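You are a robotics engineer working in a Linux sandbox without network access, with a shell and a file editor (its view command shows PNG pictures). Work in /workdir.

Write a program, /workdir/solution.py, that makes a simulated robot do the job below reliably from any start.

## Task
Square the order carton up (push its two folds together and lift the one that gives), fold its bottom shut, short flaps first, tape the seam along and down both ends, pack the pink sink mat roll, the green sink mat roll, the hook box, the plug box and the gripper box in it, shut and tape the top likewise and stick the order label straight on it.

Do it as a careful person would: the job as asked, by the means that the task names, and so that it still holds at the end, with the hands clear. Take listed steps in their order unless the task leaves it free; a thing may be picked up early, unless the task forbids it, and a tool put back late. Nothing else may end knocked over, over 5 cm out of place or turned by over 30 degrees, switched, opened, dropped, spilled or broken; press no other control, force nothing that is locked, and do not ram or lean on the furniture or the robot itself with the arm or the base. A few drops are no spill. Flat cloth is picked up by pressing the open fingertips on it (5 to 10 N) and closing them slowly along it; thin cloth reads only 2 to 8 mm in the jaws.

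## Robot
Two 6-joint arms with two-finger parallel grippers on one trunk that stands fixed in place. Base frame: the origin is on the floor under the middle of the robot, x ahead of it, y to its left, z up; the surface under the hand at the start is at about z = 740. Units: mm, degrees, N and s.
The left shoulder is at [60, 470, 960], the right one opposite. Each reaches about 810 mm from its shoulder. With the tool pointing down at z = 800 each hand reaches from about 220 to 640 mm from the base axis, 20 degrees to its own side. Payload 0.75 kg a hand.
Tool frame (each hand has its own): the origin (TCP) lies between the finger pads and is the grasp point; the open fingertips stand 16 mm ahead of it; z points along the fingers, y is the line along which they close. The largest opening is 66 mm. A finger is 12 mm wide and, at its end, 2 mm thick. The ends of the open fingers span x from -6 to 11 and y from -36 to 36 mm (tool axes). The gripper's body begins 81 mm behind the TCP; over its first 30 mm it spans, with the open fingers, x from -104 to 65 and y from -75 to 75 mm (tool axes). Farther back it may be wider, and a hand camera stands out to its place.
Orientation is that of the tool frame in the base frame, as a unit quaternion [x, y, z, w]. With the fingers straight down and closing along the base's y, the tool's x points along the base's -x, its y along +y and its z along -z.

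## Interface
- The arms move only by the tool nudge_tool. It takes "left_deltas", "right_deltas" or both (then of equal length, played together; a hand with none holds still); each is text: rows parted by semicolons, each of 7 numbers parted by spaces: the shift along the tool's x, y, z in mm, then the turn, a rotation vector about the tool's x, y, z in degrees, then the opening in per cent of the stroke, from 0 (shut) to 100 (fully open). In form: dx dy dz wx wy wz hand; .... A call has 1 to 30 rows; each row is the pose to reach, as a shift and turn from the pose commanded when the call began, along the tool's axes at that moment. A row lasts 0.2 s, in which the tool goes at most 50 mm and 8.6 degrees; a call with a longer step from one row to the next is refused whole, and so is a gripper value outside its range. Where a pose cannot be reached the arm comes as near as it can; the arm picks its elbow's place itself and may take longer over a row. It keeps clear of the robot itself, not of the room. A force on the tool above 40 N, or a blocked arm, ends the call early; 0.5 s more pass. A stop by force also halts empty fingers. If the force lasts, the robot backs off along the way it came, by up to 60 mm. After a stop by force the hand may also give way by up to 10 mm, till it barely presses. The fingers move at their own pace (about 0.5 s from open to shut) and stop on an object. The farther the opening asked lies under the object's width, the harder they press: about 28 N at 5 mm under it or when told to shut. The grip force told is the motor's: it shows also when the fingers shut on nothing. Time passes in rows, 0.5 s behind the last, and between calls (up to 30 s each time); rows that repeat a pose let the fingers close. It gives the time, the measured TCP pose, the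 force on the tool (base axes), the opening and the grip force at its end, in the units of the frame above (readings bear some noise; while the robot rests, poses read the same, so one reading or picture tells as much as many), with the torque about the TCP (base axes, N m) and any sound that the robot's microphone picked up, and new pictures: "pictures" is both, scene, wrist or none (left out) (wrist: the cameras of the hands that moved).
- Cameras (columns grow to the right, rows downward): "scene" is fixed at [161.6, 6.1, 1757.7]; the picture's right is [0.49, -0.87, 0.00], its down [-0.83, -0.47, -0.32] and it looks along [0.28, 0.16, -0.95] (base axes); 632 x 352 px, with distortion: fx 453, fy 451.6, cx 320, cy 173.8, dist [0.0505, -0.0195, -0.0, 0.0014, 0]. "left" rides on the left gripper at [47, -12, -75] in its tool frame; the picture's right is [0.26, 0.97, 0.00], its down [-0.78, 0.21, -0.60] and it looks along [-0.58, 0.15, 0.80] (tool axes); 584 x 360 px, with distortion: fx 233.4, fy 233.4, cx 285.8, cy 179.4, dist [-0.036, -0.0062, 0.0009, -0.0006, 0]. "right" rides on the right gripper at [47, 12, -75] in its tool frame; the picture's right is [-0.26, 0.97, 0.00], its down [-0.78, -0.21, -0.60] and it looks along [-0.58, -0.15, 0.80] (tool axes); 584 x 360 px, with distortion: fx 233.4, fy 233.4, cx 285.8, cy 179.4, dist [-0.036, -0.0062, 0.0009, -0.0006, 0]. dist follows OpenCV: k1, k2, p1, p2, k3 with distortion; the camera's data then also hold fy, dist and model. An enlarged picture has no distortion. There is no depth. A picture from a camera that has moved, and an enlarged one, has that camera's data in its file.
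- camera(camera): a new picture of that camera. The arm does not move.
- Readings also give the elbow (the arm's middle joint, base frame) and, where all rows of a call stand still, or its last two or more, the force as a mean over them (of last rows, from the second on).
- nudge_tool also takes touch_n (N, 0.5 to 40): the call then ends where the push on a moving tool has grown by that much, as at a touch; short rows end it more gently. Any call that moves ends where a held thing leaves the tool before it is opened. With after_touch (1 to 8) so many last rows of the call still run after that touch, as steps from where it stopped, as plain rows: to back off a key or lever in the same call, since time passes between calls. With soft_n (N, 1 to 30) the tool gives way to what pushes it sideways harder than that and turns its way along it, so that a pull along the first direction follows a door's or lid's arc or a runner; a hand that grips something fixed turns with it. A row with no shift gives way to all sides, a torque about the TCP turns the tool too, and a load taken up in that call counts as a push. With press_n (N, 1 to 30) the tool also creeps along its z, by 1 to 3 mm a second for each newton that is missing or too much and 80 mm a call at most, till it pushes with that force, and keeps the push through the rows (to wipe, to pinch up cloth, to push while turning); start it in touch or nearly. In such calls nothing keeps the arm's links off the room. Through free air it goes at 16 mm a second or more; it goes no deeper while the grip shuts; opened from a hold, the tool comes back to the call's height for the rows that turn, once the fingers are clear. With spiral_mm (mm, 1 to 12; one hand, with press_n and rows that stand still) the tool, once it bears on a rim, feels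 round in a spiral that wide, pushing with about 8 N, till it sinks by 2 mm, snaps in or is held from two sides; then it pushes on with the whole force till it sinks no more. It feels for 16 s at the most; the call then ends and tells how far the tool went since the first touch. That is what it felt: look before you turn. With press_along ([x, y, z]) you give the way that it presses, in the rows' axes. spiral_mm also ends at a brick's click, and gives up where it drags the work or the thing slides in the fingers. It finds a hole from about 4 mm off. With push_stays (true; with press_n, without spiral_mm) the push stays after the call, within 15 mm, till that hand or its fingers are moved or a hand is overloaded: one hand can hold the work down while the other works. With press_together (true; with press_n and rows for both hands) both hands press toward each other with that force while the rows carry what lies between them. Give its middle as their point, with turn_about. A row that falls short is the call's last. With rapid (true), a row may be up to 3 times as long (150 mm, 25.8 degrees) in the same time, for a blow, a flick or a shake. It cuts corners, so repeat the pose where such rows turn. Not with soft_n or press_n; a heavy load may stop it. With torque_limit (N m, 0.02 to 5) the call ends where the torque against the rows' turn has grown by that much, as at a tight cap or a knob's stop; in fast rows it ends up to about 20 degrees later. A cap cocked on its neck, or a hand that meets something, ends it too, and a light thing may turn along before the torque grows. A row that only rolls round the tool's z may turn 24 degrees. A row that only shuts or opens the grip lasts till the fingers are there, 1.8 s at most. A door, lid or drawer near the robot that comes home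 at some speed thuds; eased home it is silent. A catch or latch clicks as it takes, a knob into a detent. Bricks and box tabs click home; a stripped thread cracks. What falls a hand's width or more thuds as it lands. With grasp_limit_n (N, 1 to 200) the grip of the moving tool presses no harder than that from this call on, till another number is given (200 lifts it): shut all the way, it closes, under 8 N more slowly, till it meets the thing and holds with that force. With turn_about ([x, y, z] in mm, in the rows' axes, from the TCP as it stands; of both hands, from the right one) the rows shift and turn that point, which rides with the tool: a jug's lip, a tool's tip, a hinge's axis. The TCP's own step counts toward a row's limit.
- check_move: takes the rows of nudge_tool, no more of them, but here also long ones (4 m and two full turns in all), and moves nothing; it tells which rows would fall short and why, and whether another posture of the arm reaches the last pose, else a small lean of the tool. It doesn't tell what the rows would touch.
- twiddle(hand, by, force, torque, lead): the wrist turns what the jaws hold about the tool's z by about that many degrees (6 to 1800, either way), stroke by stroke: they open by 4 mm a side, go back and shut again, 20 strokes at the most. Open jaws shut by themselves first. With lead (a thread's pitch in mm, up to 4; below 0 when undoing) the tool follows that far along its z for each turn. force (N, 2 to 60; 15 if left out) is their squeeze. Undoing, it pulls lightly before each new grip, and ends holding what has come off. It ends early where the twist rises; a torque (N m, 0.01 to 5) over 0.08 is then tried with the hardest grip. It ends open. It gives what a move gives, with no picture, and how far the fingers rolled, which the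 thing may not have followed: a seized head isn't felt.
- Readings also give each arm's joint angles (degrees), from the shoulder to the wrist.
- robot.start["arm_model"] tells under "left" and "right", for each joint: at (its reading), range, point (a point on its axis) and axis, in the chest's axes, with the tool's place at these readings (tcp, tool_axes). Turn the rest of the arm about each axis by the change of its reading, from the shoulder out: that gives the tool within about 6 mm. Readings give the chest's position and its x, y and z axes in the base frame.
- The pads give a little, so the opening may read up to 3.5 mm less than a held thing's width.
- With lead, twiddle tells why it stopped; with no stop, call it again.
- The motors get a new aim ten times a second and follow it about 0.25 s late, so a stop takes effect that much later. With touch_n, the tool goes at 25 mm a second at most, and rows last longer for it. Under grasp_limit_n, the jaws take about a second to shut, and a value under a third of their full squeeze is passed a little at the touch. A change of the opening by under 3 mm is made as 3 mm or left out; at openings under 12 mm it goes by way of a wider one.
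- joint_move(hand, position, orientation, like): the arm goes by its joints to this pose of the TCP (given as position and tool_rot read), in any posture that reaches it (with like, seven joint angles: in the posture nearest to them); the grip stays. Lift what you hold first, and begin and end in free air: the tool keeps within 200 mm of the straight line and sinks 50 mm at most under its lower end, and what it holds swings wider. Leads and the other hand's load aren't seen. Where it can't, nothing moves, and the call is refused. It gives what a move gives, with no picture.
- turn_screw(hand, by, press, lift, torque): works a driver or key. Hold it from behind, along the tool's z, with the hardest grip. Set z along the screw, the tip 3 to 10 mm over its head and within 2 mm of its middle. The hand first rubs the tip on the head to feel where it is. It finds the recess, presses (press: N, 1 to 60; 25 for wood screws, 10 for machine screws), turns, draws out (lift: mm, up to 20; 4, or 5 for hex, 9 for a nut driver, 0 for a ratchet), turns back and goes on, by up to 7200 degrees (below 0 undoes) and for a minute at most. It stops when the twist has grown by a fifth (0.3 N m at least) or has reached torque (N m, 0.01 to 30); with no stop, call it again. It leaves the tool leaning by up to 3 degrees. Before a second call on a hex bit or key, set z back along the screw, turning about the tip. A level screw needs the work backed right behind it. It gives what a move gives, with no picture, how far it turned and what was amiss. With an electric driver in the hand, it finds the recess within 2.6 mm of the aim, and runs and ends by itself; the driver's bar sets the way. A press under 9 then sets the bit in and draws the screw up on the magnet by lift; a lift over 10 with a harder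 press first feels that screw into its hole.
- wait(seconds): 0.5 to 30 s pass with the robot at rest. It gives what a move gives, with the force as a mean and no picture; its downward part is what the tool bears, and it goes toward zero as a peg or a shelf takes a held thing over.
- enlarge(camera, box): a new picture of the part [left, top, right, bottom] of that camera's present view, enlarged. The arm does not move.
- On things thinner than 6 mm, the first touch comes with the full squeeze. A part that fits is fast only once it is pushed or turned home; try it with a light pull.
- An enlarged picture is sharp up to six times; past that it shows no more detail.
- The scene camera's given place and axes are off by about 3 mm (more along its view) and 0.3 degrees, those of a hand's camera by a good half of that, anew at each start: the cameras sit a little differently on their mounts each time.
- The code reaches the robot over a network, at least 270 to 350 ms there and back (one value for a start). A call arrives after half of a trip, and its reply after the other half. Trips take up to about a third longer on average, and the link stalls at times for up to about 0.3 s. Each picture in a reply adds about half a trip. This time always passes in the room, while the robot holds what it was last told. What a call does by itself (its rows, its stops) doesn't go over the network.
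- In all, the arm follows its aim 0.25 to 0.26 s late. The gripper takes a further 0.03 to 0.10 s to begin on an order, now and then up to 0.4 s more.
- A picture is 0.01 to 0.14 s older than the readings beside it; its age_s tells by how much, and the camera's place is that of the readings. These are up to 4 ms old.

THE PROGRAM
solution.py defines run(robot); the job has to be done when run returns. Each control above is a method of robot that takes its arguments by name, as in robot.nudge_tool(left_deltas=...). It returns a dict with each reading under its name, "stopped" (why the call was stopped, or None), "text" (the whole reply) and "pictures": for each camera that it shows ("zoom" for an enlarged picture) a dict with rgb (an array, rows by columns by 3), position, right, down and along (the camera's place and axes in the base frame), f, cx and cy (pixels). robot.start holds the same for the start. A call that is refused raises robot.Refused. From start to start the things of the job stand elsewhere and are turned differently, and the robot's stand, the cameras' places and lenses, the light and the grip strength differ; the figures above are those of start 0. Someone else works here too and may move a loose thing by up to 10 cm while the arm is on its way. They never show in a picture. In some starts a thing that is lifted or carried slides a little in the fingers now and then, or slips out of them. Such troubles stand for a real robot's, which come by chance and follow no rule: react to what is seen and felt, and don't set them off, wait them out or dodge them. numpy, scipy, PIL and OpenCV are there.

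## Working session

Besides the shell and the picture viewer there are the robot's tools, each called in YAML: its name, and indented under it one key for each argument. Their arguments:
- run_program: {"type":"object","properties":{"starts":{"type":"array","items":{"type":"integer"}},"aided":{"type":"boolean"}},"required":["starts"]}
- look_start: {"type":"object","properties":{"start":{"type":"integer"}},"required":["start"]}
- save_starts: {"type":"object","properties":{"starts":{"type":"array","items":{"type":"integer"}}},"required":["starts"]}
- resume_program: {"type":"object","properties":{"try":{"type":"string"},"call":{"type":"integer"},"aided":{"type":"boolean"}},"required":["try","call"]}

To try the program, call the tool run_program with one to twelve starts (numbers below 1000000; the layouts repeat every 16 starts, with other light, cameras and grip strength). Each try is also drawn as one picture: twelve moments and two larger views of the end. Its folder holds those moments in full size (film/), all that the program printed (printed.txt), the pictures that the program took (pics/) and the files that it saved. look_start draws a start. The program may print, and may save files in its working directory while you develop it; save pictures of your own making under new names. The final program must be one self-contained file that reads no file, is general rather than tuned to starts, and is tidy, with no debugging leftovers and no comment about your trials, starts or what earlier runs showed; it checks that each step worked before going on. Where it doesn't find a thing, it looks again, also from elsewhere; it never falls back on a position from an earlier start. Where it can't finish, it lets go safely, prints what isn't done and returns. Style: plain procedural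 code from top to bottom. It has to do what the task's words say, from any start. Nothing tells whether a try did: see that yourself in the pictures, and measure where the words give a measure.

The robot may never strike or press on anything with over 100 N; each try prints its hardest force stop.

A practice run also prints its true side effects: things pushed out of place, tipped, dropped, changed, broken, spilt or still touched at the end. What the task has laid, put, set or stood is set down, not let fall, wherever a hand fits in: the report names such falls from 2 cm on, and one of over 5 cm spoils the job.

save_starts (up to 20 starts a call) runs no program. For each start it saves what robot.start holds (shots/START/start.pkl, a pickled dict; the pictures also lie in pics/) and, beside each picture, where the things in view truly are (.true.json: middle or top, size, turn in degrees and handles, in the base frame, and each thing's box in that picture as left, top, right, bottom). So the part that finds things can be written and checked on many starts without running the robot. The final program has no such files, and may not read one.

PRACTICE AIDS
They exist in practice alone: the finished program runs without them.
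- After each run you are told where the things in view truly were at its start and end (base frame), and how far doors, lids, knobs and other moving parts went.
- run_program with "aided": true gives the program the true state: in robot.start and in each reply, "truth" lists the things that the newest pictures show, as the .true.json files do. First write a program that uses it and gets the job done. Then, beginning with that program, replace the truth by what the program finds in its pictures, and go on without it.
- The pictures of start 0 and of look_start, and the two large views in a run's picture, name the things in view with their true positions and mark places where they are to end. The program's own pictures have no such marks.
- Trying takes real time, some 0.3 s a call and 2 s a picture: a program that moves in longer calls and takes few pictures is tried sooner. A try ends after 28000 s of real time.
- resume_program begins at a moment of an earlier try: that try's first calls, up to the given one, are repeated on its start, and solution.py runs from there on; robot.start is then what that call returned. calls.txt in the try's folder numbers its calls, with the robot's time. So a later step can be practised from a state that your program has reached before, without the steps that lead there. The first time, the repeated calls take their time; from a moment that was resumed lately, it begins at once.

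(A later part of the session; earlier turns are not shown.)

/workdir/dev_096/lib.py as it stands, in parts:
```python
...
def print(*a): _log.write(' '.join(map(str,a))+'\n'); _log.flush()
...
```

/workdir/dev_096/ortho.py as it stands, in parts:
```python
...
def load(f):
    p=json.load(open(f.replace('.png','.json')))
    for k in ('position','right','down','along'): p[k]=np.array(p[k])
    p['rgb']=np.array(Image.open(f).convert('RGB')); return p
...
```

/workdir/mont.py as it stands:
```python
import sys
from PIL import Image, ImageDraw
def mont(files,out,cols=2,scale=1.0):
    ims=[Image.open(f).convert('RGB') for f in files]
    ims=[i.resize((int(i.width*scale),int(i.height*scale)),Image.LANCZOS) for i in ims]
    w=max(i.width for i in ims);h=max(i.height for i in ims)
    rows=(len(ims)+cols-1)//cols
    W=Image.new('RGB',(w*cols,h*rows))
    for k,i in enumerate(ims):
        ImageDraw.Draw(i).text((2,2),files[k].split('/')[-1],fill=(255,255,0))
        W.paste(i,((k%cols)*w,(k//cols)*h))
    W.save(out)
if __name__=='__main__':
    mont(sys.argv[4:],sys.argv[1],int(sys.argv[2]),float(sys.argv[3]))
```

View /workdir/pics/m.png

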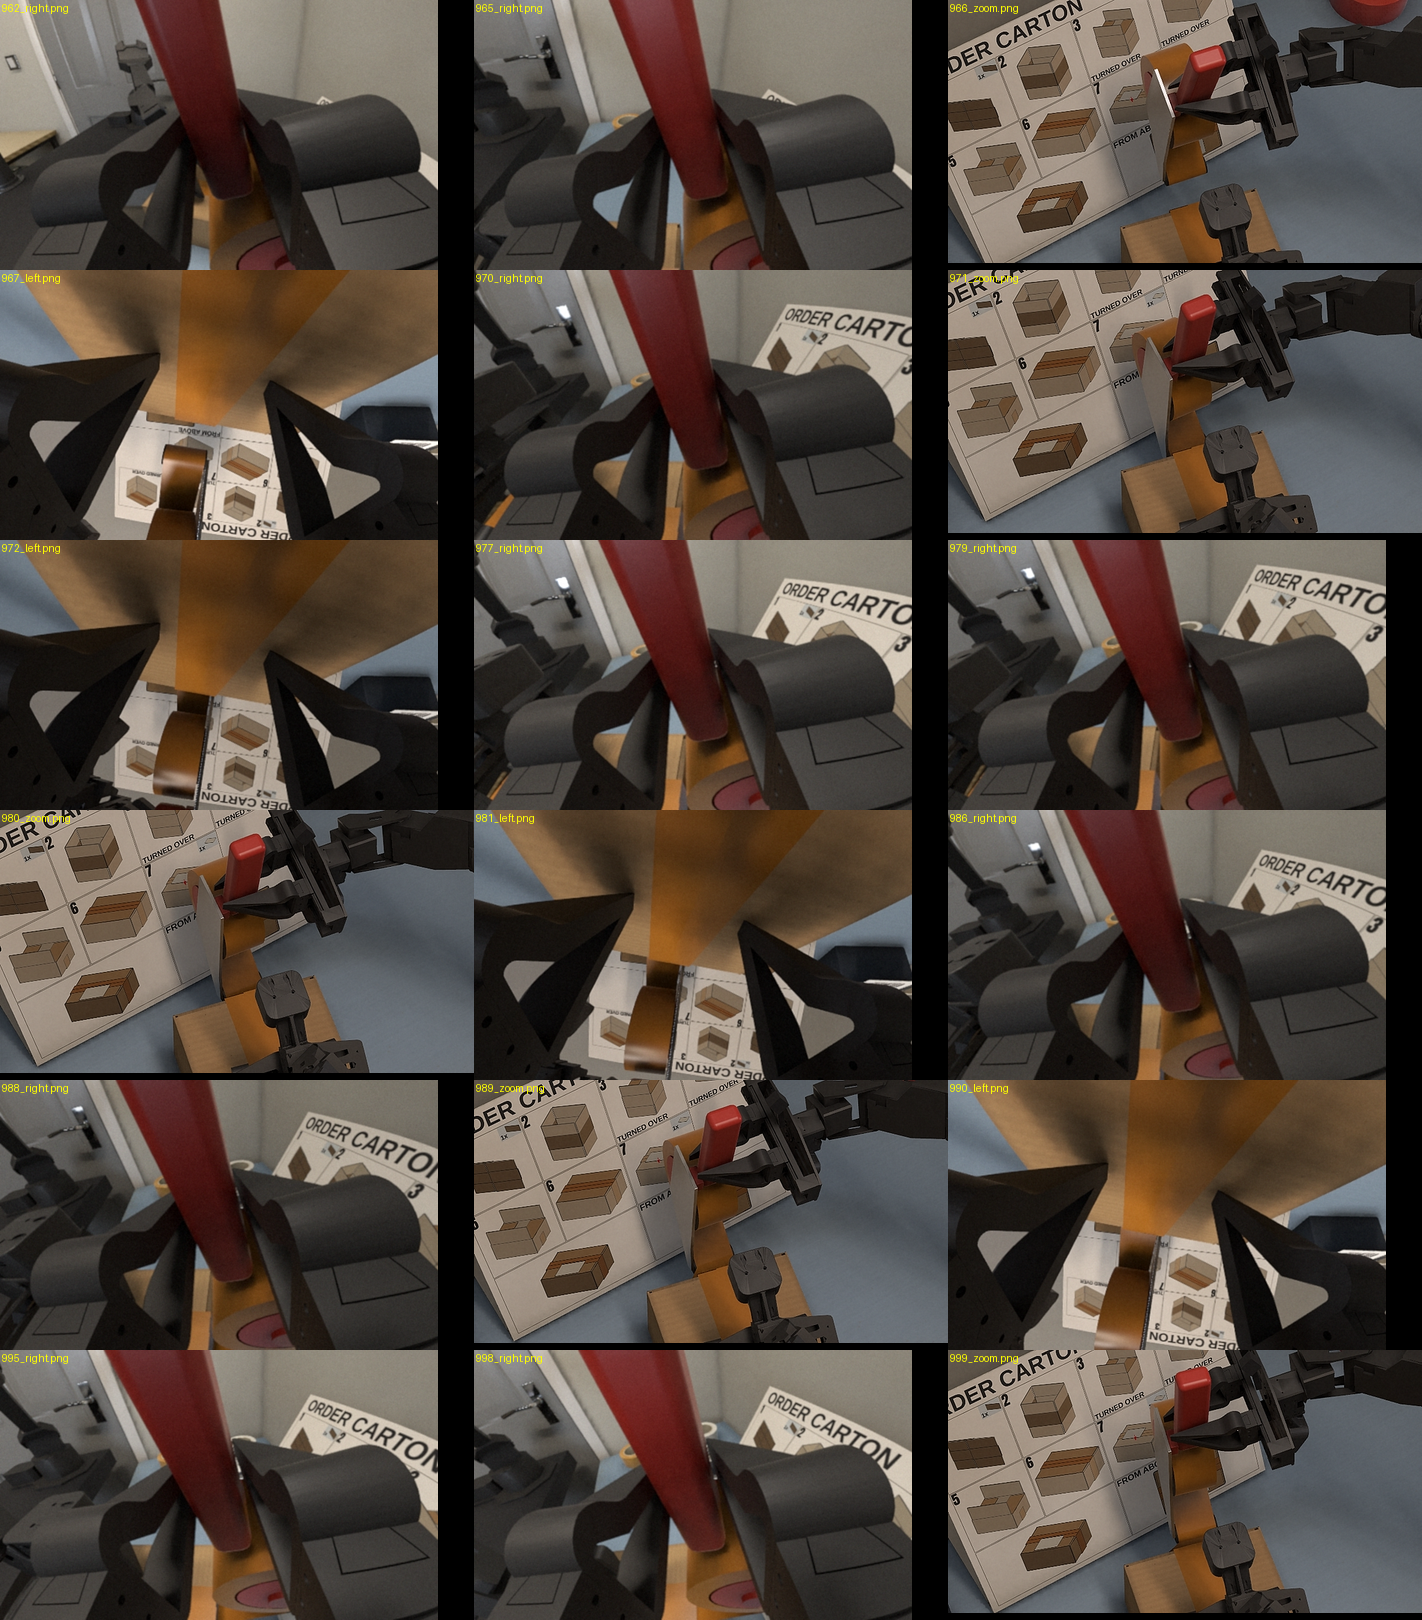

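```bash
cd /workdir && F=$(ls runs/096_start113/pics/*.png | sort -V | tail -21); echo $F | sed 's#runs/096_start113/pics/##g'; python3 mont.py pics/m.png 3 0.7 $F
```

```text
970_right.png 971_zoom.png 972_left.png 977_right.png 979_right.png 980_zoom.png 981_left.png 986_right.png 988_right.png 989_zoom.png 990_left.png 995_right.png 998_right.png 999_zoom.png 1000_left.png 1021_right.png 1033_right.png 1036_zoom.png 1037_zoom.png 1038_left.png 1039_right.png
```

View /workdir/pics/m.png

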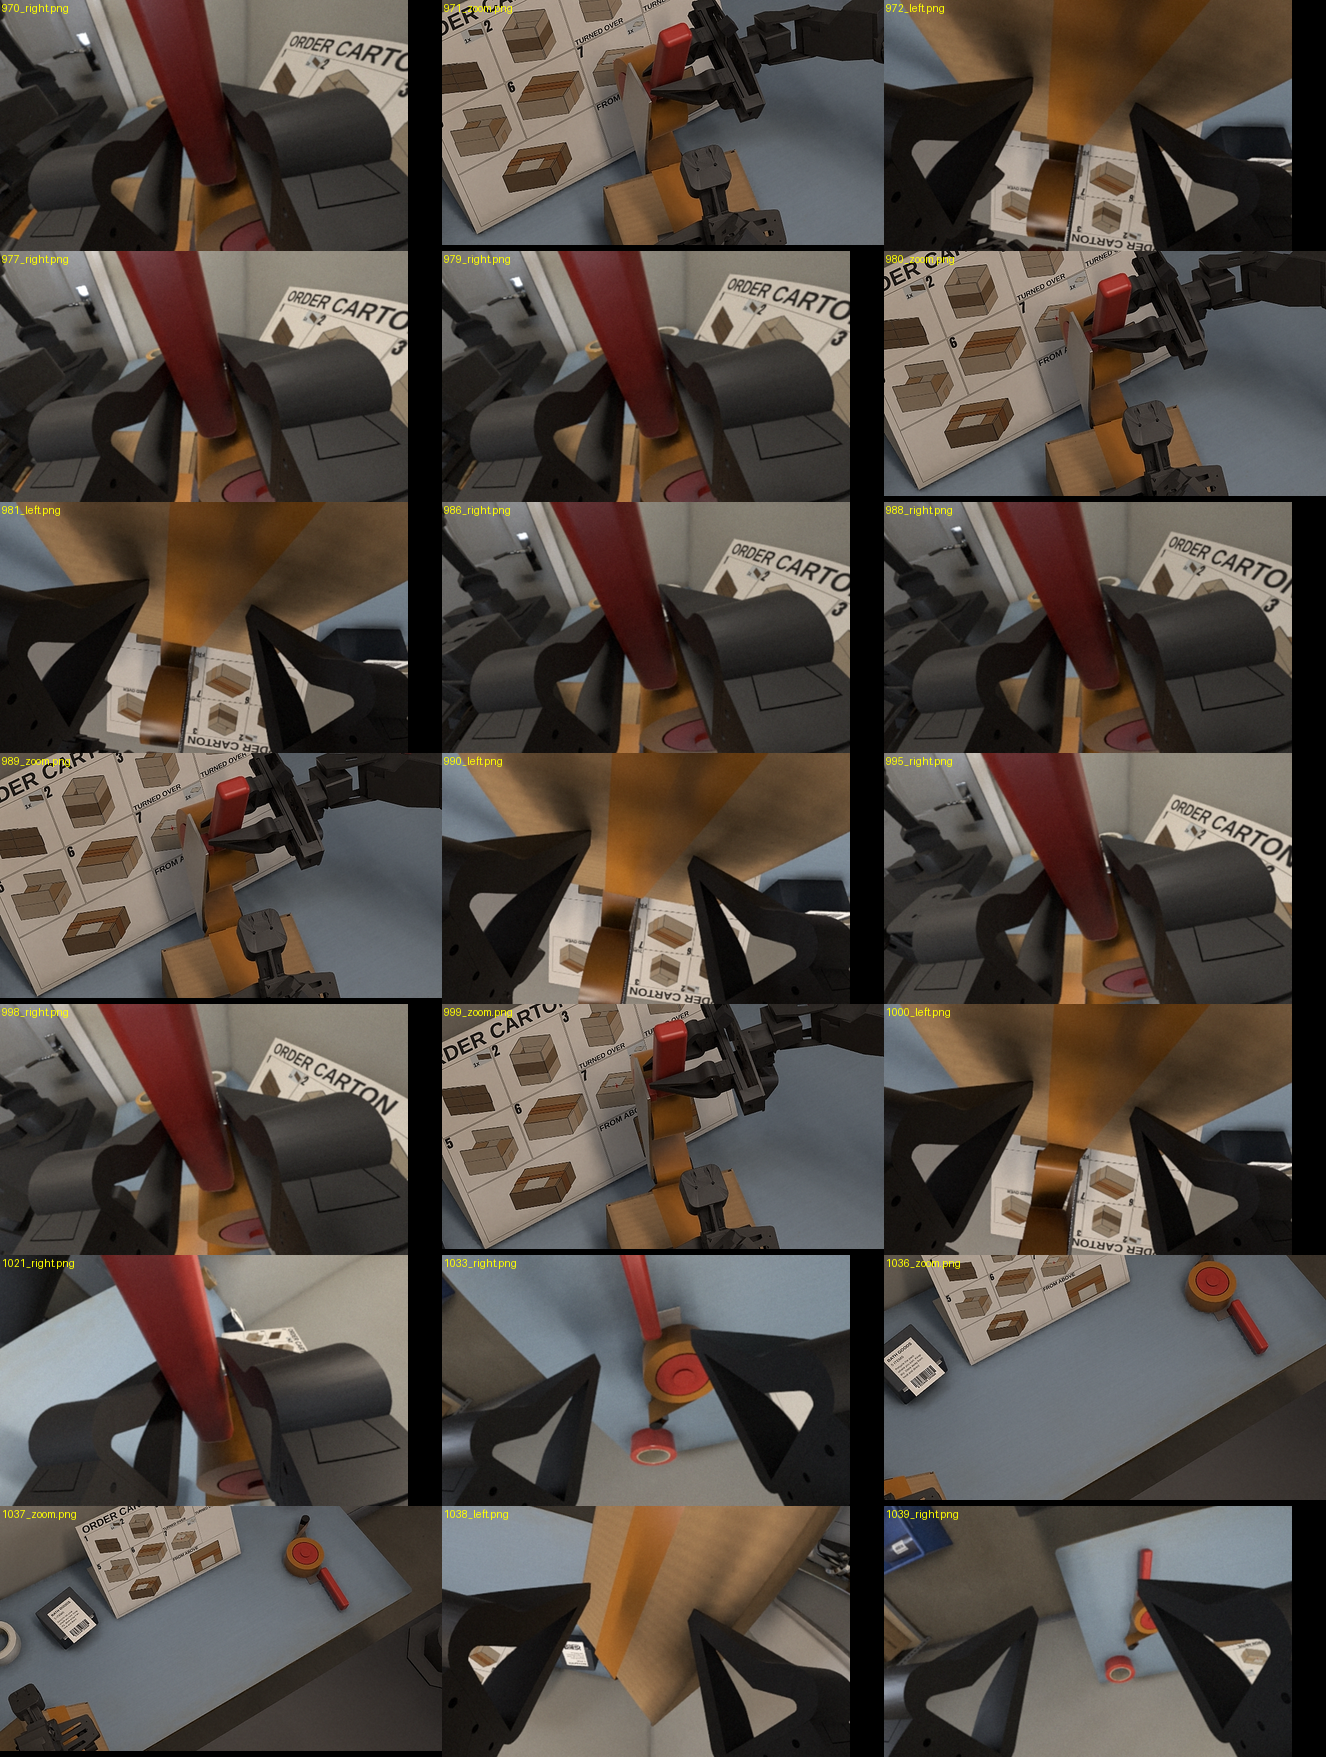

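```bash
cd /workdir && python3 mont.py pics/m.png 2 1.5 runs/096_start113/pics/1038_left.png runs/096_start113/film/11_1790s.png runs/096_start113/pics/1000_left.png runs/096_start113/pics/999_zoom.png; sed -n 935,960p runs/096_start113/calls.txt; grep -n "def park" -A22 dev/*.py | grep -v "^dev/e" | head -50
```

```text
935 1710.0 s camera
936 1710.6 s enlarge
937 1711.1 s camera
938 1713.0 s nudge_tool
939 1714.4 s nudge_tool
940 1715.6 s nudge_tool
941 1717.4 s nudge_tool
942 1718.8 s nudge_tool
943 1720.3 s nudge_tool
944 1722.7 s nudge_tool
945 1723.8 s nudge_tool
946 1725.2 s nudge_tool
947 1726.2 s nudge_tool
948 1728.1 s nudge_tool
949 1729.9 s nudge_tool
950 1731.7 s nudge_tool
951 1733.5 s nudge_tool
952 1736.4 s nudge_tool
953 1738.0 s nudge_tool
954 1739.6 s nudge_tool
955 1743.3 s nudge_tool
956 1749.8 s nudge_tool
957 1750.2 s camera
958 1751.9 s nudge_tool
959 1752.9 s nudge_tool
960 1754.1 s nudge_tool
dev/calib.py:13:def parking(hand):
dev/calib.py-14-    """The pose at rest in which the arm hides the least of the table from the scene camera."""
dev/calib.py-15-    def rest(waist, out, high):
dev/calib.py-16-        M = turn(Z, waist)
dev/calib.py-17-        return S['shoulder'][hand] + M @ A(out, -25, high), M @ DOWN, 100
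dev/calib.py-18-
dev/calib.py-19-    def hidden(place):
dev/calib.py-20-        covered = first_hit(lens, pixels, arm_solids(hand, *place[:2], 66)) >= 0
dev/calib.py-21-        return covered @ weights + norm(place[0] - folded[0][0]) / 12000
dev/calib.py-22-
dev/calib.py-23-    lens = with_arrays(S['lens'])
dev/calib.py-24-    points = np.mgrid[270:660:20, -450:451:20, 760:901:140].reshape(3, -1).T
dev/calib.py-25-    weights = np.where(abs(points[:, 1]) < 200, 3, points[:, 2] < 800)
dev/calib.py-26-    pixels, weights = project(lens, points), weights / weights.sum()
dev/calib.py-27-    folded = [rest(waist, 190, 160) for waist in (0, -30, -60, -90)]
dev/calib.py-28-    stretched = [rest(waist, 480, 40) for waist in (-60, -90, -120) if hand == 'right']
dev/calib.py-29-    return min(folded + stretched, key=hidden)
dev/calib.py-30-
dev/calib.py-31-
dev/calib.py:32:def park(*hands):
dev/calib.py-33-    move(step=45, deg=8, **{h: [up(at(h), max(0, 1000 - at(h)[0][2]))] for h in hands})
dev/calib.py-34-    move(step=45, deg=8, **{h: swing(h, parking(h)) for h in hands})
dev/calib.py-35-
dev/calib.py-36-
dev/calib.py-37-def survey():
dev/calib.py-38-    shots = [picture('scene', WORK, 230)]
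dev/calib.py-39-    for h in HANDS:
dev/calib.py-40-        for q in VIEWS * A(SIDE[h], 1, 1, SIDE[h], 1, SIDE[h]):
dev/calib.py-41-            go(h, *swing(h, tool_at(h, q)), step=45, deg=8, hold=2)
dev/calib.py-42-            shots.append(picture(h))
dev/calib.py-43-        park(h)
dev/calib.py-44-    return shots + [picture('scene', WORK, 230)]
dev/calib.py-45-
dev/calib.py-46-
dev/calib.py-47-def colour_gains(cams):
dev/calib.py-48-    """Gains that give the table its true colour in a camera's pictures: it is the bluest large thing there."""
dev/calib.py-49-    x, y = np.mgrid[320:630:8, -560:561:8].reshape(2, -1)
dev/calib.py-50-    colours = []
dev/calib.py-51-    for cam in cams:
dev/calib.py-52-        pixels = project(cam, np.column_stack([x, y, np.full(len(x), TABLE)]))
dev/calib.py-53-        pixels = pixels[in_picture(cam, pixels) & (first_hit(cam, pixels, cam['hiding']) < 0)].astype(int)
dev/calib.py-54-        colours.append(cam['rgb'][pixels[:, 1], pixels[:, 0]] + 1.0)
```

View /workdir/pics/m.png

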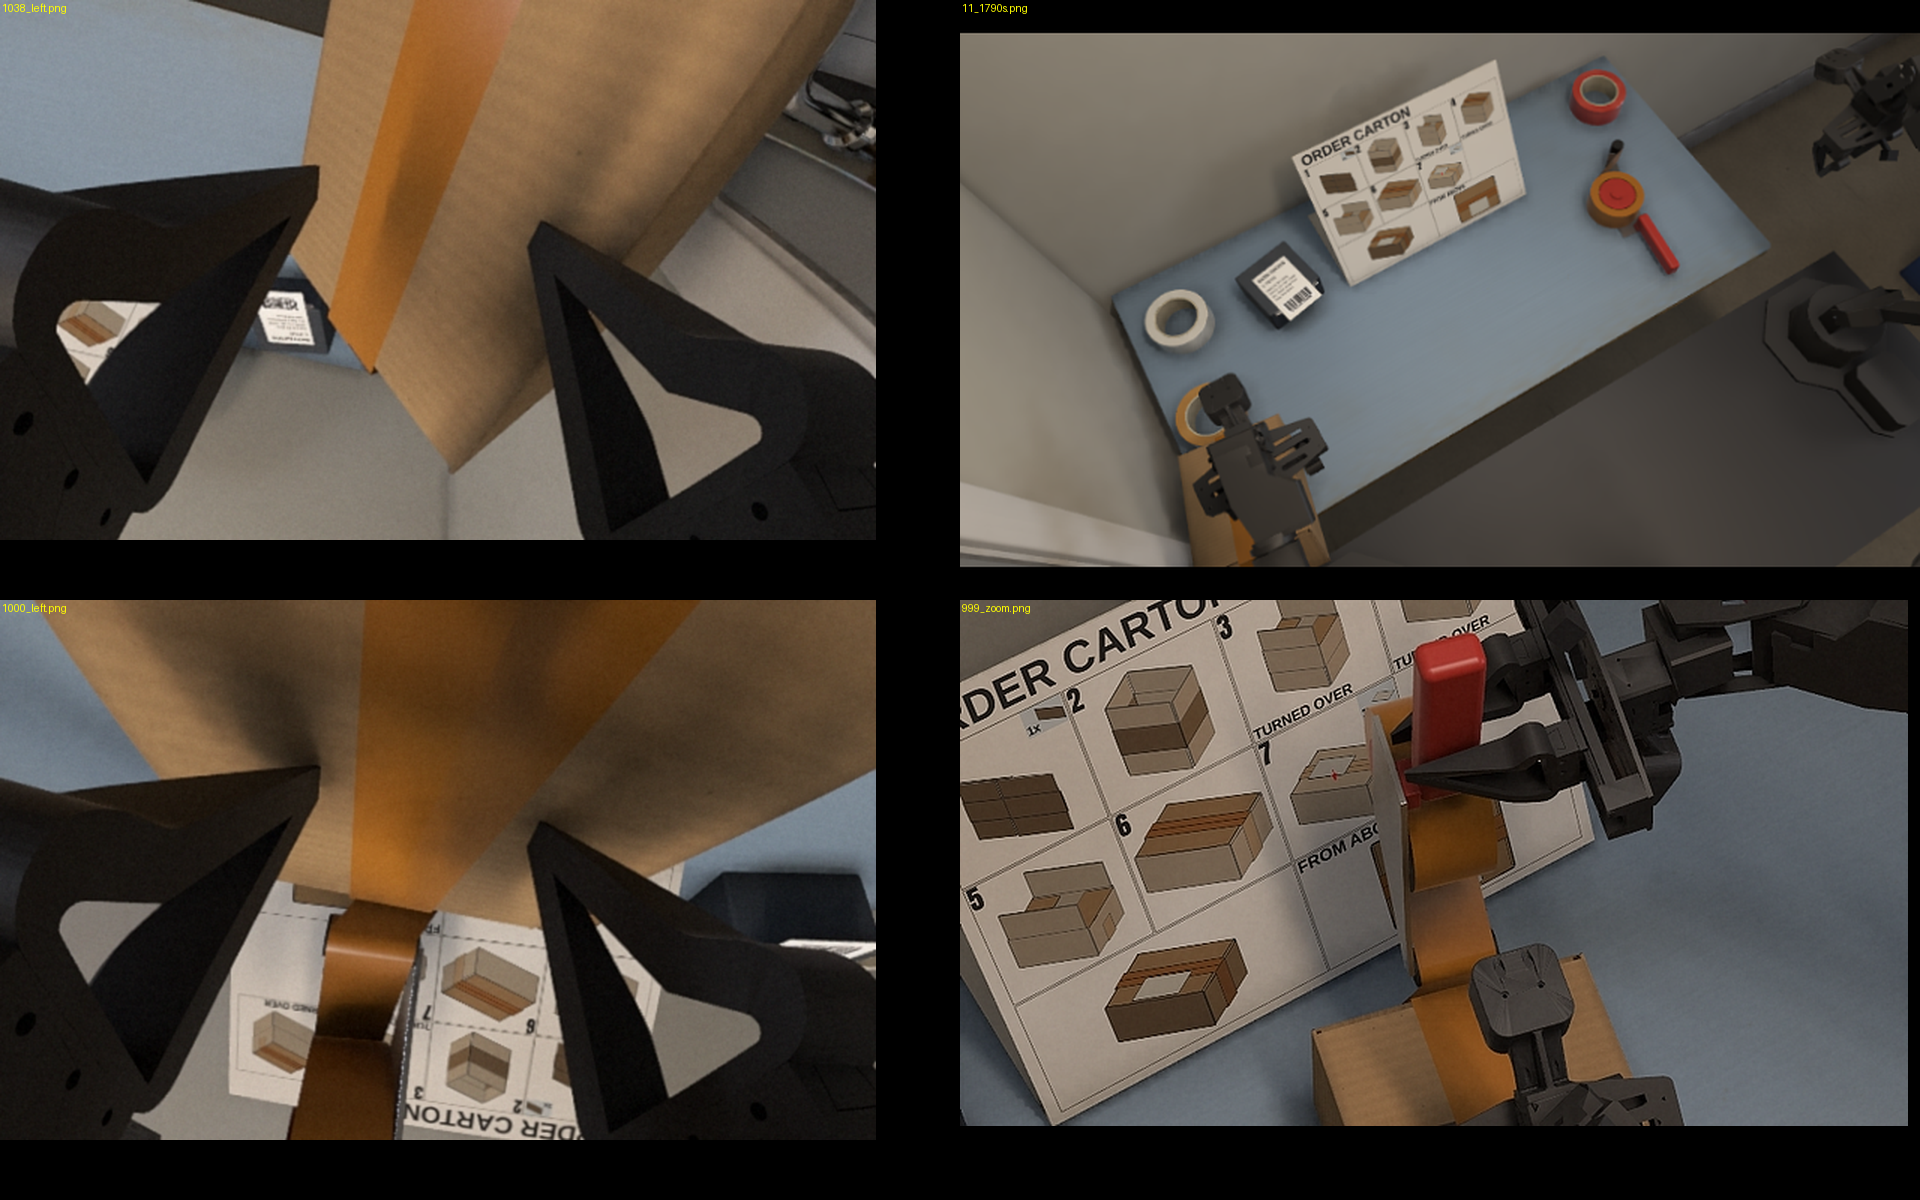

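```bash
cd /workdir && cat runs/096_start113/pics/1038_left.json | head -c 600; echo; cat dev/final.py; cat dev/label.py | sed -n 1,200p
```

```text
{"position": [198.8, 438.7, 1191.4], "right": [-0.282, 0.9591, 0.0236], "down": [0.7569, 0.2073, 0.6198], "along": [0.5896, 0.1926, -0.7844], "f": 233.4, "cx": 285.8, "cy": 179.4, "fy": 233.4, "dist": [-0.036, -0.0062, 0.0009, -0.0006, 0], "model": "radial", "age_s": 0.019}


# ---------------------------------------------------------------- the job

def seal():
    """Shut the upper end, short flaps first, and tape it."""
    spread()
    shut_short()
    hold_short()
    shut_long()
    tape()


def let_go():
    """Put the tape gun back if it is held, open the fingers and lift both hands clear."""
    S['loads']['left'].clear()
    withdraw('left')
    leave_gun()
    S['loads']['right'].clear()
    withdraw('right')


def run(robot):
    begin(robot)
    steps = [('find the carton', calibrate), ('square the carton up', square_up), ('stand it bottom up', stand_up),
             ('shut and tape the bottom', seal), ('turn the carton over', turn_over), ('pack the goods', pack),
             ('shut and tape the top', seal), ('stick the label on', stick_label)]
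    for k, (name, step) in enumerate(steps):
        try:
            step()
        except (Trouble, robot.Refused) as trouble:
            print(f'Stopped, as {trouble}. Not done: ' + '; '.join(left for left, _ in steps[k:]) + '.')
            with contextlib.suppress(Trouble, robot.Refused):
                let_go()
            return
        print(f'Done: {name}.')


# ---------------------------------------------------------------- the label

LABEL = THINGS['label'][1]
BITE = 11  # how far the fingertips reach over its edge


def at_label(edge, yaw, pitch, skew, *opening):
    """The left hand's pose for a label whose near edge is here and which points down by `pitch`."""
    axes = turn(Z, yaw) @ turn(Y, pitch)
    return tip(edge + BITE * axes[:, 0], axes @ turn(Z, skew) @ frame(X, Y), *opening)


def drooping(edge, yaw, pitch):
    """The label as it hangs from the fingers."""
    out = []
    for droop in (0, 10, 16, 18):
        axes = turn(Z, yaw) @ turn(Y, pitch + droop)
        out.append(solid(edge + LABEL[0] / 8 * axes[:, 0], axes, LABEL[0] / 4 + 0.5, *LABEL[1:]))
        edge = edge + LABEL[0] / 4 * axes[:, 0]
    return out


def take_label():
    """Pinch the end that overhangs the feeder and draw the label off; gives how askew it is held."""
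    def before(place, out, high, *opening):
        yaw = wrap(place[2], 180)
        edge = A(*place[:2], TABLE + height('label') + high) - (LABEL[0] / 2 + out) * turn(Z, yaw) @ X
        return at_label(edge, yaw, 20, max(0, 2 - yaw), *opening)

    place = hover('label', 'left', lambda place, rise: before(place, 35, rise - 25, 40))
    go('left', before(place, 30, 3, 40), fix=1)
    go('left', before(place, 0, 3, 40), step=8, fix=1)
    grip('left', 0)
    T('label', LB(), pic=True, hands='left')
    go('left', *[before(place, *off) for off in ((10, 10), (30, 25), (100, 70), (160, 170))], step=8, give=0)
    return max(0, 2 - wrap(place[2], 180))


def stick_label():
    """Lay the label on the left long flap, far end first, and press it down all over."""
    def held(ahead, high, pitch, *opening):
        return at_label(edge + ahead * e + high * Z + off * A(1, 1, 0), yaw + off[2], pitch, skew, *opening)

    def finger(x, y, high):
        return tip(edge + x * e + y * t + high * Z, turn(e, 35) @ turn(Z, yaw) @ DOWN, 0)

    def hanging():
        """How far the label hangs off its place; None if it is not in the fingers."""
        cams, goal = [view('scene', edge + 50 * e + 50 * Z, 100)], np.r_[(edge + 10 * e)[:2], yaw]
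        seen, ((found, shown),) = fit(lambda x: (drooping(A(*x[:2], edge[2] + 65), x[2], 10), cams), goal,
                                      (10, 10, 8), pale, spans=(35, 20, 10, 5, 3), spacing=6)
        T('note', 'hanging', f1(seen - goal), found, shown, LB())
        return seen - goal if found > 0.4 * shown else None

    C, e, t = look([90] * 4)
    edge, yaw, off = C + 6 * Z + 42 * t - LABEL[0] / 2 * e, S['carton'][2], np.zeros(3)
    for _ in range(3):
        skew = take_label()
        go('left', held(10, 120, 10), held(10, 65, 10), step=20, fix=1)
        error = hanging()
        if error is not None:
            break
        go('left', held(10, 120, 10, 100))
        park('left')
    for _ in range(4):
        require(error is not None, 'the label did not stay in the fingers')
        if norm(error) < 2:
            break
        off -= error
        go('left', held(10, 65, 10), hold=1, fix=1)
        error = hanging()
    go('left', held(10, 45, 10), held(5, 30, 15), held(1, 16, 20), step=5, give=0)
    T('laid', LB(), pic=True, hands='left')
    go('right', *swing('right', finger(95, 0, 80)), fix=1)
    go('right', finger(95, 0, 15), fix=1)
    bear('right', 6 * Z, 16 * Z)
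    go('right', finger(95, 0, 0), step=5, give=0)
    go('left', held(1, 16, 20, 15), hold=2, give=0)
    go('left', held(-25, 18, 20), step=4, give=0)
    T('let go', LB(), pic=True)
    go('left', held(-40, 90, 20), step=15, give=0)
    park('left')
    for x in (100, 71, 43, 14):
        for y in (-24, 0, 24):
            bear('right')
            go('right', up(at('right'), 14), finger(x, y, 14), step=15, give=0)
            bear('right', 6 * Z, 16 * Z)
            go('right', finger(x, y, 0), step=7, give=0)
        T('dab', x, LB(), hands='right')
    bear('right')
    go('right', up(at('right'), 40), step=10, give=0)
    park('right')
    C, e, t = look([90] * 4)
    cams, goal = [view('scene', C + 42 * t, 100)], np.r_[(C + 42 * t)[:2], S['carton'][2]]
    seen, ((found, shown),) = fit(lambda x: ([solid(A(*x[:2], edge[2]), turn(Z, x[2]), *LABEL)], cams), goal,
                                  (10, 10, 8), pale, spacing=6)
    T('note', 'stuck', f1(seen - goal), found, shown, LB())
    require(found > 0.7 * shown and (abs(seen - goal) < (15, 8, 4)).all(), 'the label is not stuck on straight')
```

```bash
cd /workdir && python3 - <<'E'
from PIL import Image, ImageDraw
S=[101,107,108,109,110,111,112,114,115,116,117]
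W=Image.new('RGB',(640*3,360*4))
for k,s in enumerate(S):
    im=Image.open(f'runs/096_start{s}/film.png').convert('RGB').crop((0,620,640,980))
    ImageDraw.Draw(im).text((4,4),str(s),fill=(255,255,0))
    W.paste(im,((k%3)*640,(k//3)*360))
W.save('pics/m.png')
E
```

```text
(no output)
```

View /workdir/pics/m.png

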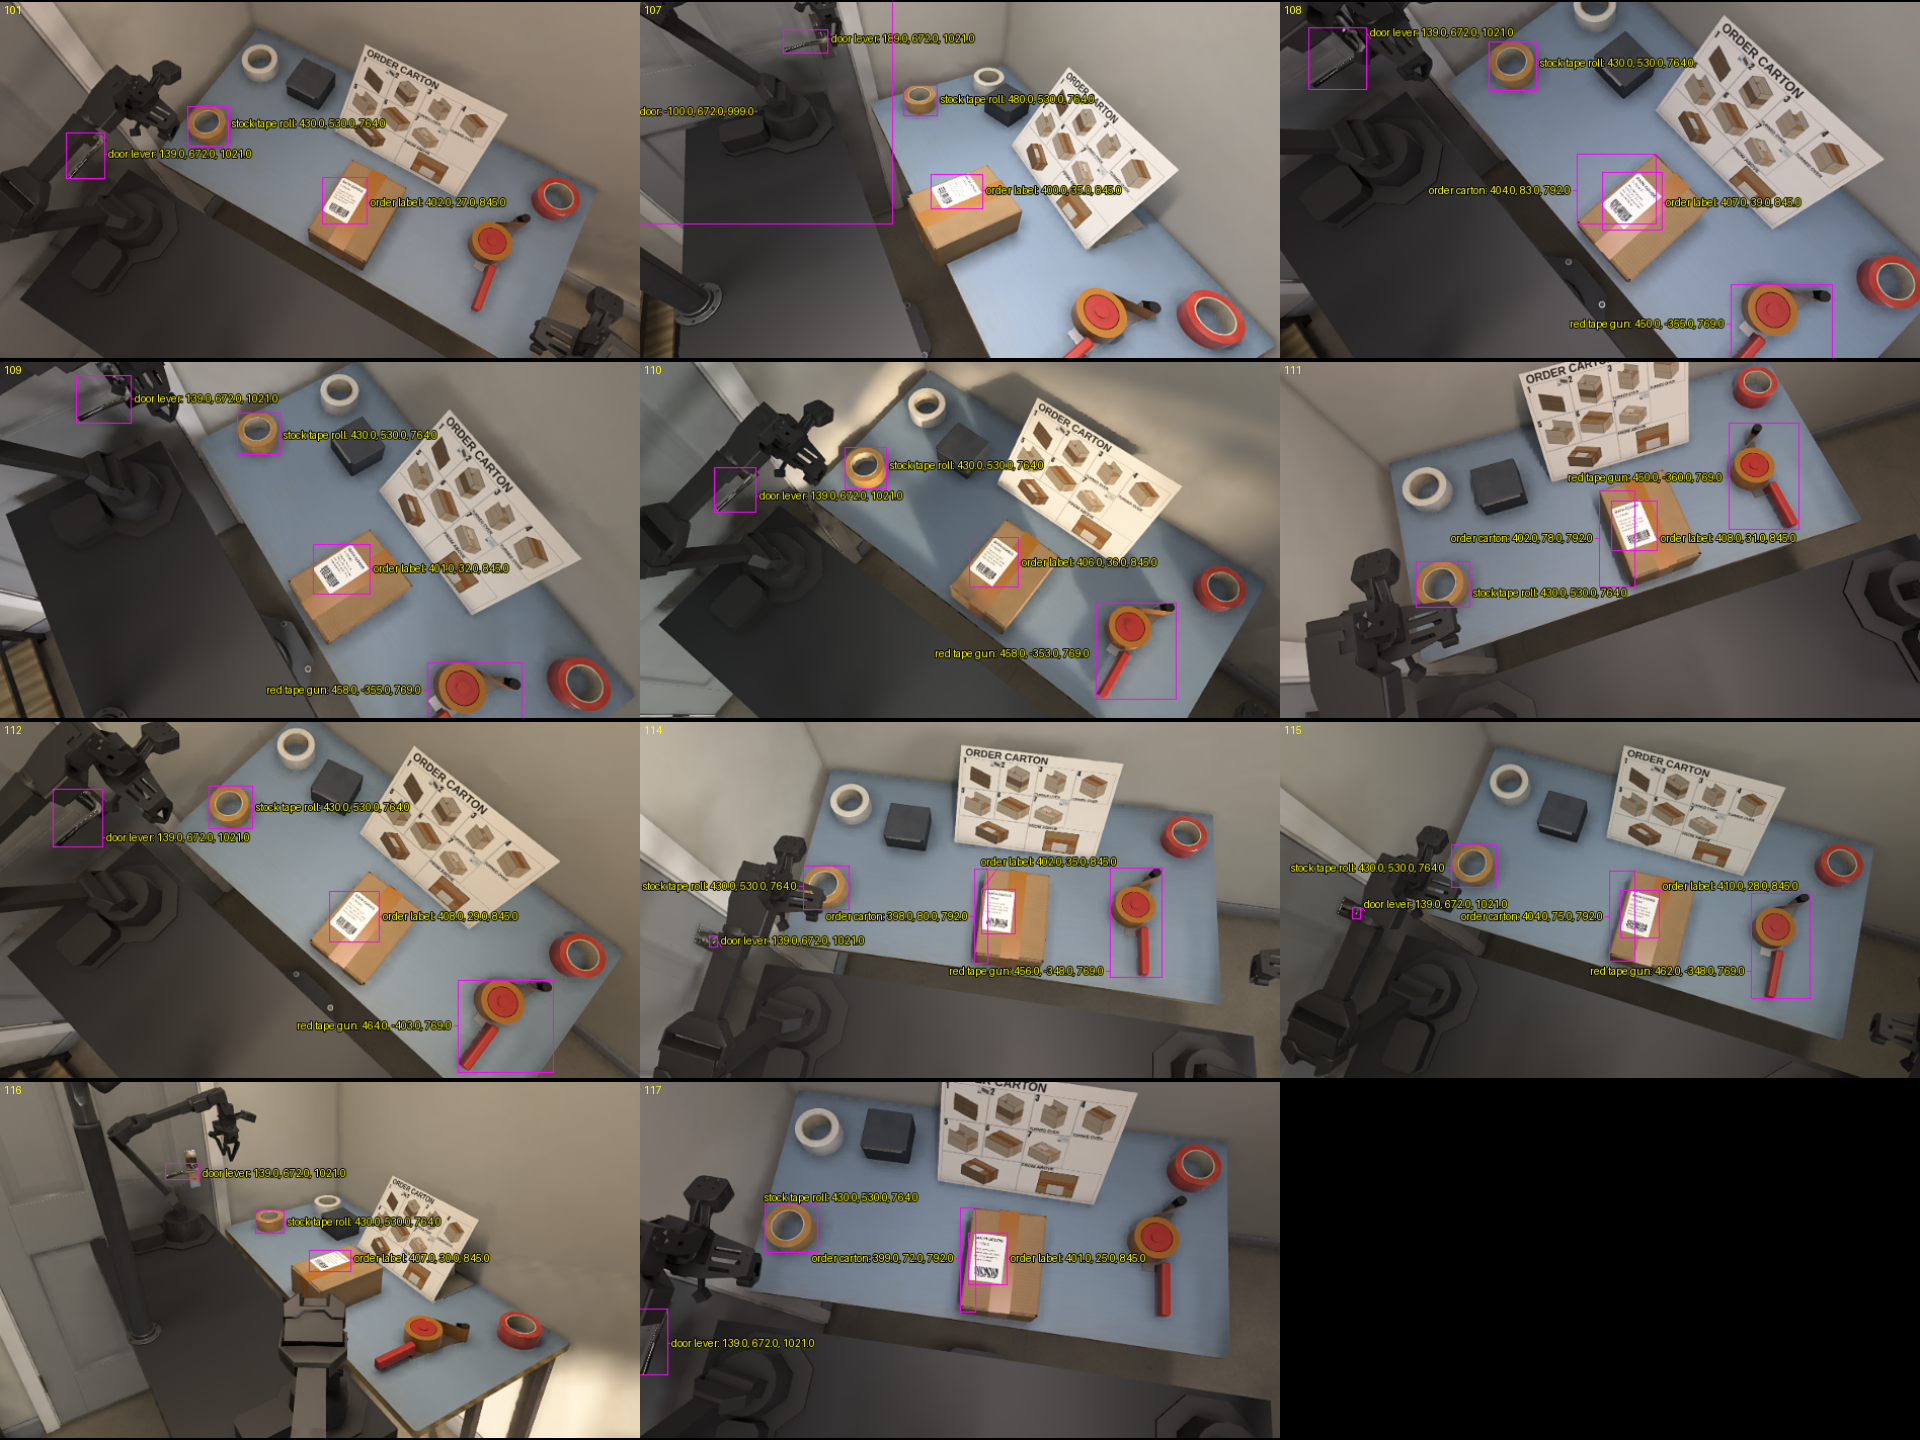

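```bash
cd /workdir && python3 - <<'E'
from PIL import Image, ImageDraw
import glob, json, numpy as np, re
S=[101,107,108,109,110,111,112,114,115,116,117]
rows=[]
for s in S:
    fs=sorted(glob.glob(f'runs/096_start{s}/pics/*_right.json'),key=lambda f:int(re.findall(r'(\d+)_right',f)[0]))
    sel=[]
    for f in fs:
        c=json.load(open(f)); p=np.array(c['position']); a=np.array(c['along'])
        if p[0]>540 and -160<p[1]<-20 and a[0]<0.3 and a[1]>0.2 and a[2]<-0.6 and p[2]<1000: sel.append(f[:-4]+'png')
    print(s,[x.split('/')[-1] for x in sel]); rows.append(sel)
n=max(map(len,rows))
W=Image.new('RGB',(330*n,170*len(S)))
for r,(s,sel) in enumerate(zip(S,rows)):
    for k,f in enumerate(sel):
        im=Image.open(f).convert('RGB').crop((130,0,584,234)).resize((330,170),Image.LANCZOS)
        ImageDraw.Draw(im).text((4,4),f"{s} {f.split('/')[-1]}",fill=(255,255,0))
        W.paste(im,(330*k,170*r))
W.save('pics/m.png')
E
cat > solution.py <<'E'
import numpy as np
from scipy.spatial.transform import Rotation as Rot
def run(robot):
    def show(tag, r):
        print(tag, 'L', r['left_position'], r['left_force'], r['left_wrist_torque'], r['left_gripper_width'], 'R', r['right_position'], r['right_force'], r.get('stopped'), [l for l in r['text'].split('\n') if 'heard' in l or 'sound' in l])
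    def pics(r):
        c = robot.camera(camera='scene')['pictures']['scene']
        d = np.array([400, 0, 860]) - np.array(c['position'])
        u, v = [c['f'] * d @ np.array(c[k]) / (d @ np.array(c['along'])) + c[o] for k, o in (('right', 'cx'), ('down', 'cy'))]
        robot.enlarge(camera='scene', box=[int(u - 110), int(v - 70), int(u + 110), int(v + 70)])
        robot.camera(camera='left'); robot.camera(camera='right')
    r = robot.start
    show('start', r); pics(r)
    for k in range(4):
        R = Rot.from_quat(r['left_tool_rot']).as_matrix()
        rows = ';'.join('%.1f %.1f %.1f 0 0 0 0' % tuple(R.T @ [0, 0, z]) for z in (15, 30))
        r = robot.nudge_tool(left_deltas=rows)
        show('up', r); pics(r)
E
```

```text
101 []
107 []
108 []
109 []
110 []
111 []
112 []
114 []
115 []
116 []
117 []Traceback (most recent call last):
    fh = fp.fileno()
         ^^^^^^^^^
AttributeError: '_idat' object has no attribute 'fileno'

During handling of the above exception, another exception occurred:

Traceback (most recent call last):
  File "<stdin>", line 19, in <module>
ValueError: cannot write empty image
```

View /workdir/pics/m.png

resume_program:
  try: "096_start113"
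  call: 952

```text
start 113: the program ran to its end; ended at 1751 s after 24 calls; force stops 0; side effects: order gun is still touched; picture: runs/097_start113/film.png
truly, at the start (base frame, mm): order carton middle [396.0, 90.0, 742.0], turned -93.0 degrees; sink mat roll middle [464.0, 300.0, 760.0], turned -169.0 degrees; order carton inside top [351.0, 92.0, 828.0], turned -93.0 degrees; sink mat roll middle [427.0, 418.0, 760.0], turned 2.0 degrees; hook box middle [350.0, -241.0, 757.0], turned -23.0 degrees; plug box middle [447.0, -239.0, 757.0], turned -1.0 degrees; gripper box middle [533.0, -232.0, 755.0], turned 5.0 degrees; order label middle [646.0, 315.0, 815.0], turned -77.0 degrees; order carton back wall middle [388.0, -80.0, 752.0], turned to 178.0 degrees (shut 90.0, open 0.0); order carton back bottom flap middle [294.0, -76.0, 752.0], turned to 0.0 degrees (shut 90.0, open 0.0); order carton back top flap middle [482.0, -84.0, 752.0], turned to 0.0 degrees (shut 90.0, open 0.0); order carton left wall middle [397.0, 125.0, 749.0], turned to 2.0 degrees (shut 90.0, open 0.0); order carton front bottom flap middle [302.0, 94.0, 742.0], turned to 0.0 degrees (shut 90.0, open 0.0); order carton left bottom flap middle [308.0, 129.0, 749.0], turned to 0.0 degrees (shut 90.0, open 0.0); order carton left top flap middle [487.0, 121.0, 749.0], turned to 0.0 degrees (shut 90.0, open 0.0); order carton front top flap middle [490.0, 86.0, 742.0], turned to 0.0 degrees (shut 90.0, open 0.0)
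truly, at the end (base frame, mm): order carton middle [428.0, 79.0, 792.0], turned -13.0 degrees; order label middle [646.0, 315.0, 815.0], turned -77.0 degrees; red tape gun middle [401.0, -25.0, 1127.0], turned -17.0 degrees; order carton front top flap middle [418.0, 37.0, 843.0], turned to 90.3 degrees (shut 90.0, open 0.0); order carton right top flap middle [485.0, -24.0, 839.0], turned to 90.0 degrees (shut 90.0, open 0.0); order carton left top flap middle [332.0, 13.0, 839.0], turned to 90.0 degrees (shut 90.0, open 0.0); order carton back top flap middle [399.0, -48.0, 843.0], turned to 90.2 degrees (shut 90.0, open 0.0); order carton right wall middle [527.0, -34.0, 792.0], turned to 89.6 degrees (shut 90.0, open 0.0); order carton left wall middle [290.0, 22.0, 792.0], turned to 89.6 degrees (shut 90.0, open 0.0); order carton back wall middle [389.0, -90.0, 792.0], turned to 90.4 degrees (shut 90.0, open 0.0); leaflet middle [715.0, -6.0, 873.0], turned -90.0 degrees; label feeder middle [671.0, 321.0, 777.0], turned -77.0 degrees
truly, parts that move: order carton back wall turns from 90 (shut) to 0 (open) degrees: 178 at the start, 45 to 178 on the way, 90.4 at the end; order carton back bottom flap turns from 90 (shut) to 0 (open) degrees: 0 at the start, -104.3 to 90.3 on the way, 90 at the end; order carton back top flap turns from 90 (shut) to 0 (open) degrees: 0 at the start, -107.7 to 90.3 on the way, 90.2 at the end; order carton left wall turns from 90 (shut) to 0 (open) degrees: 2 at the start, 2 to 135 on the way, 89.6 at the end; order carton front bottom flap turns from 90 (shut) to 0 (open) degrees: 0 at the start, -106.6 to 90.3 on the way, 90 at the end; order carton left bottom flap turns from 90 (shut) to 0 (open) degrees: 0 at the start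, 0 to 126.2 on the way, 89.7 at the end; order carton left top flap turns from 90 (shut) to 0 (open) degrees: 0 at the start, 0 to 124.8 on the way, 90 at the end; order carton front top flap turns from 90 (shut) to 0 (open) degrees: 0 at the start, -106.2 to 90.3 on the way, 90.3 at the end
start L [431.9, 60.9, 849.6] [-3.0, 5.1, 19.1] [-0.19, 0.07, -0.04] 0.0 R [373.4, -0.5, 1175.6] [-0.4, 0.8, -8.0] None ['heard: snap']
up L [428.1, 65.6, 851.0] [1.9, -1.9, 1.2] [-0.12, -0.09, 0.04] 0.0 R [373.7, -0.8, 1177.3] [0.7, 0.7, -7.4] None []
up L [423.7, 69.6, 869.0] [-0.8, 0.2, -2.8] [-0.05, -0.06, -0.02] 0.0 R [373.8, -1.3, 1179.1] [1.4, 1.2, -6.8] None []
up L [423.1, 70.0, 897.9] [0.1, -0.2, -3.1] [-0.05, -0.05, 0.01] 0.0 R [373.9, -1.3, 1180.3] [0.8, 1.4, -7.2] None []
up L [422.6, 70.2, 929.0] [0.0, 1.3, -3.4] [-0.06, -0.09, 0.02] 0.0 R [373.7, -1.5, 1181.5] [0.2, 1.5, -6.3] None []
```

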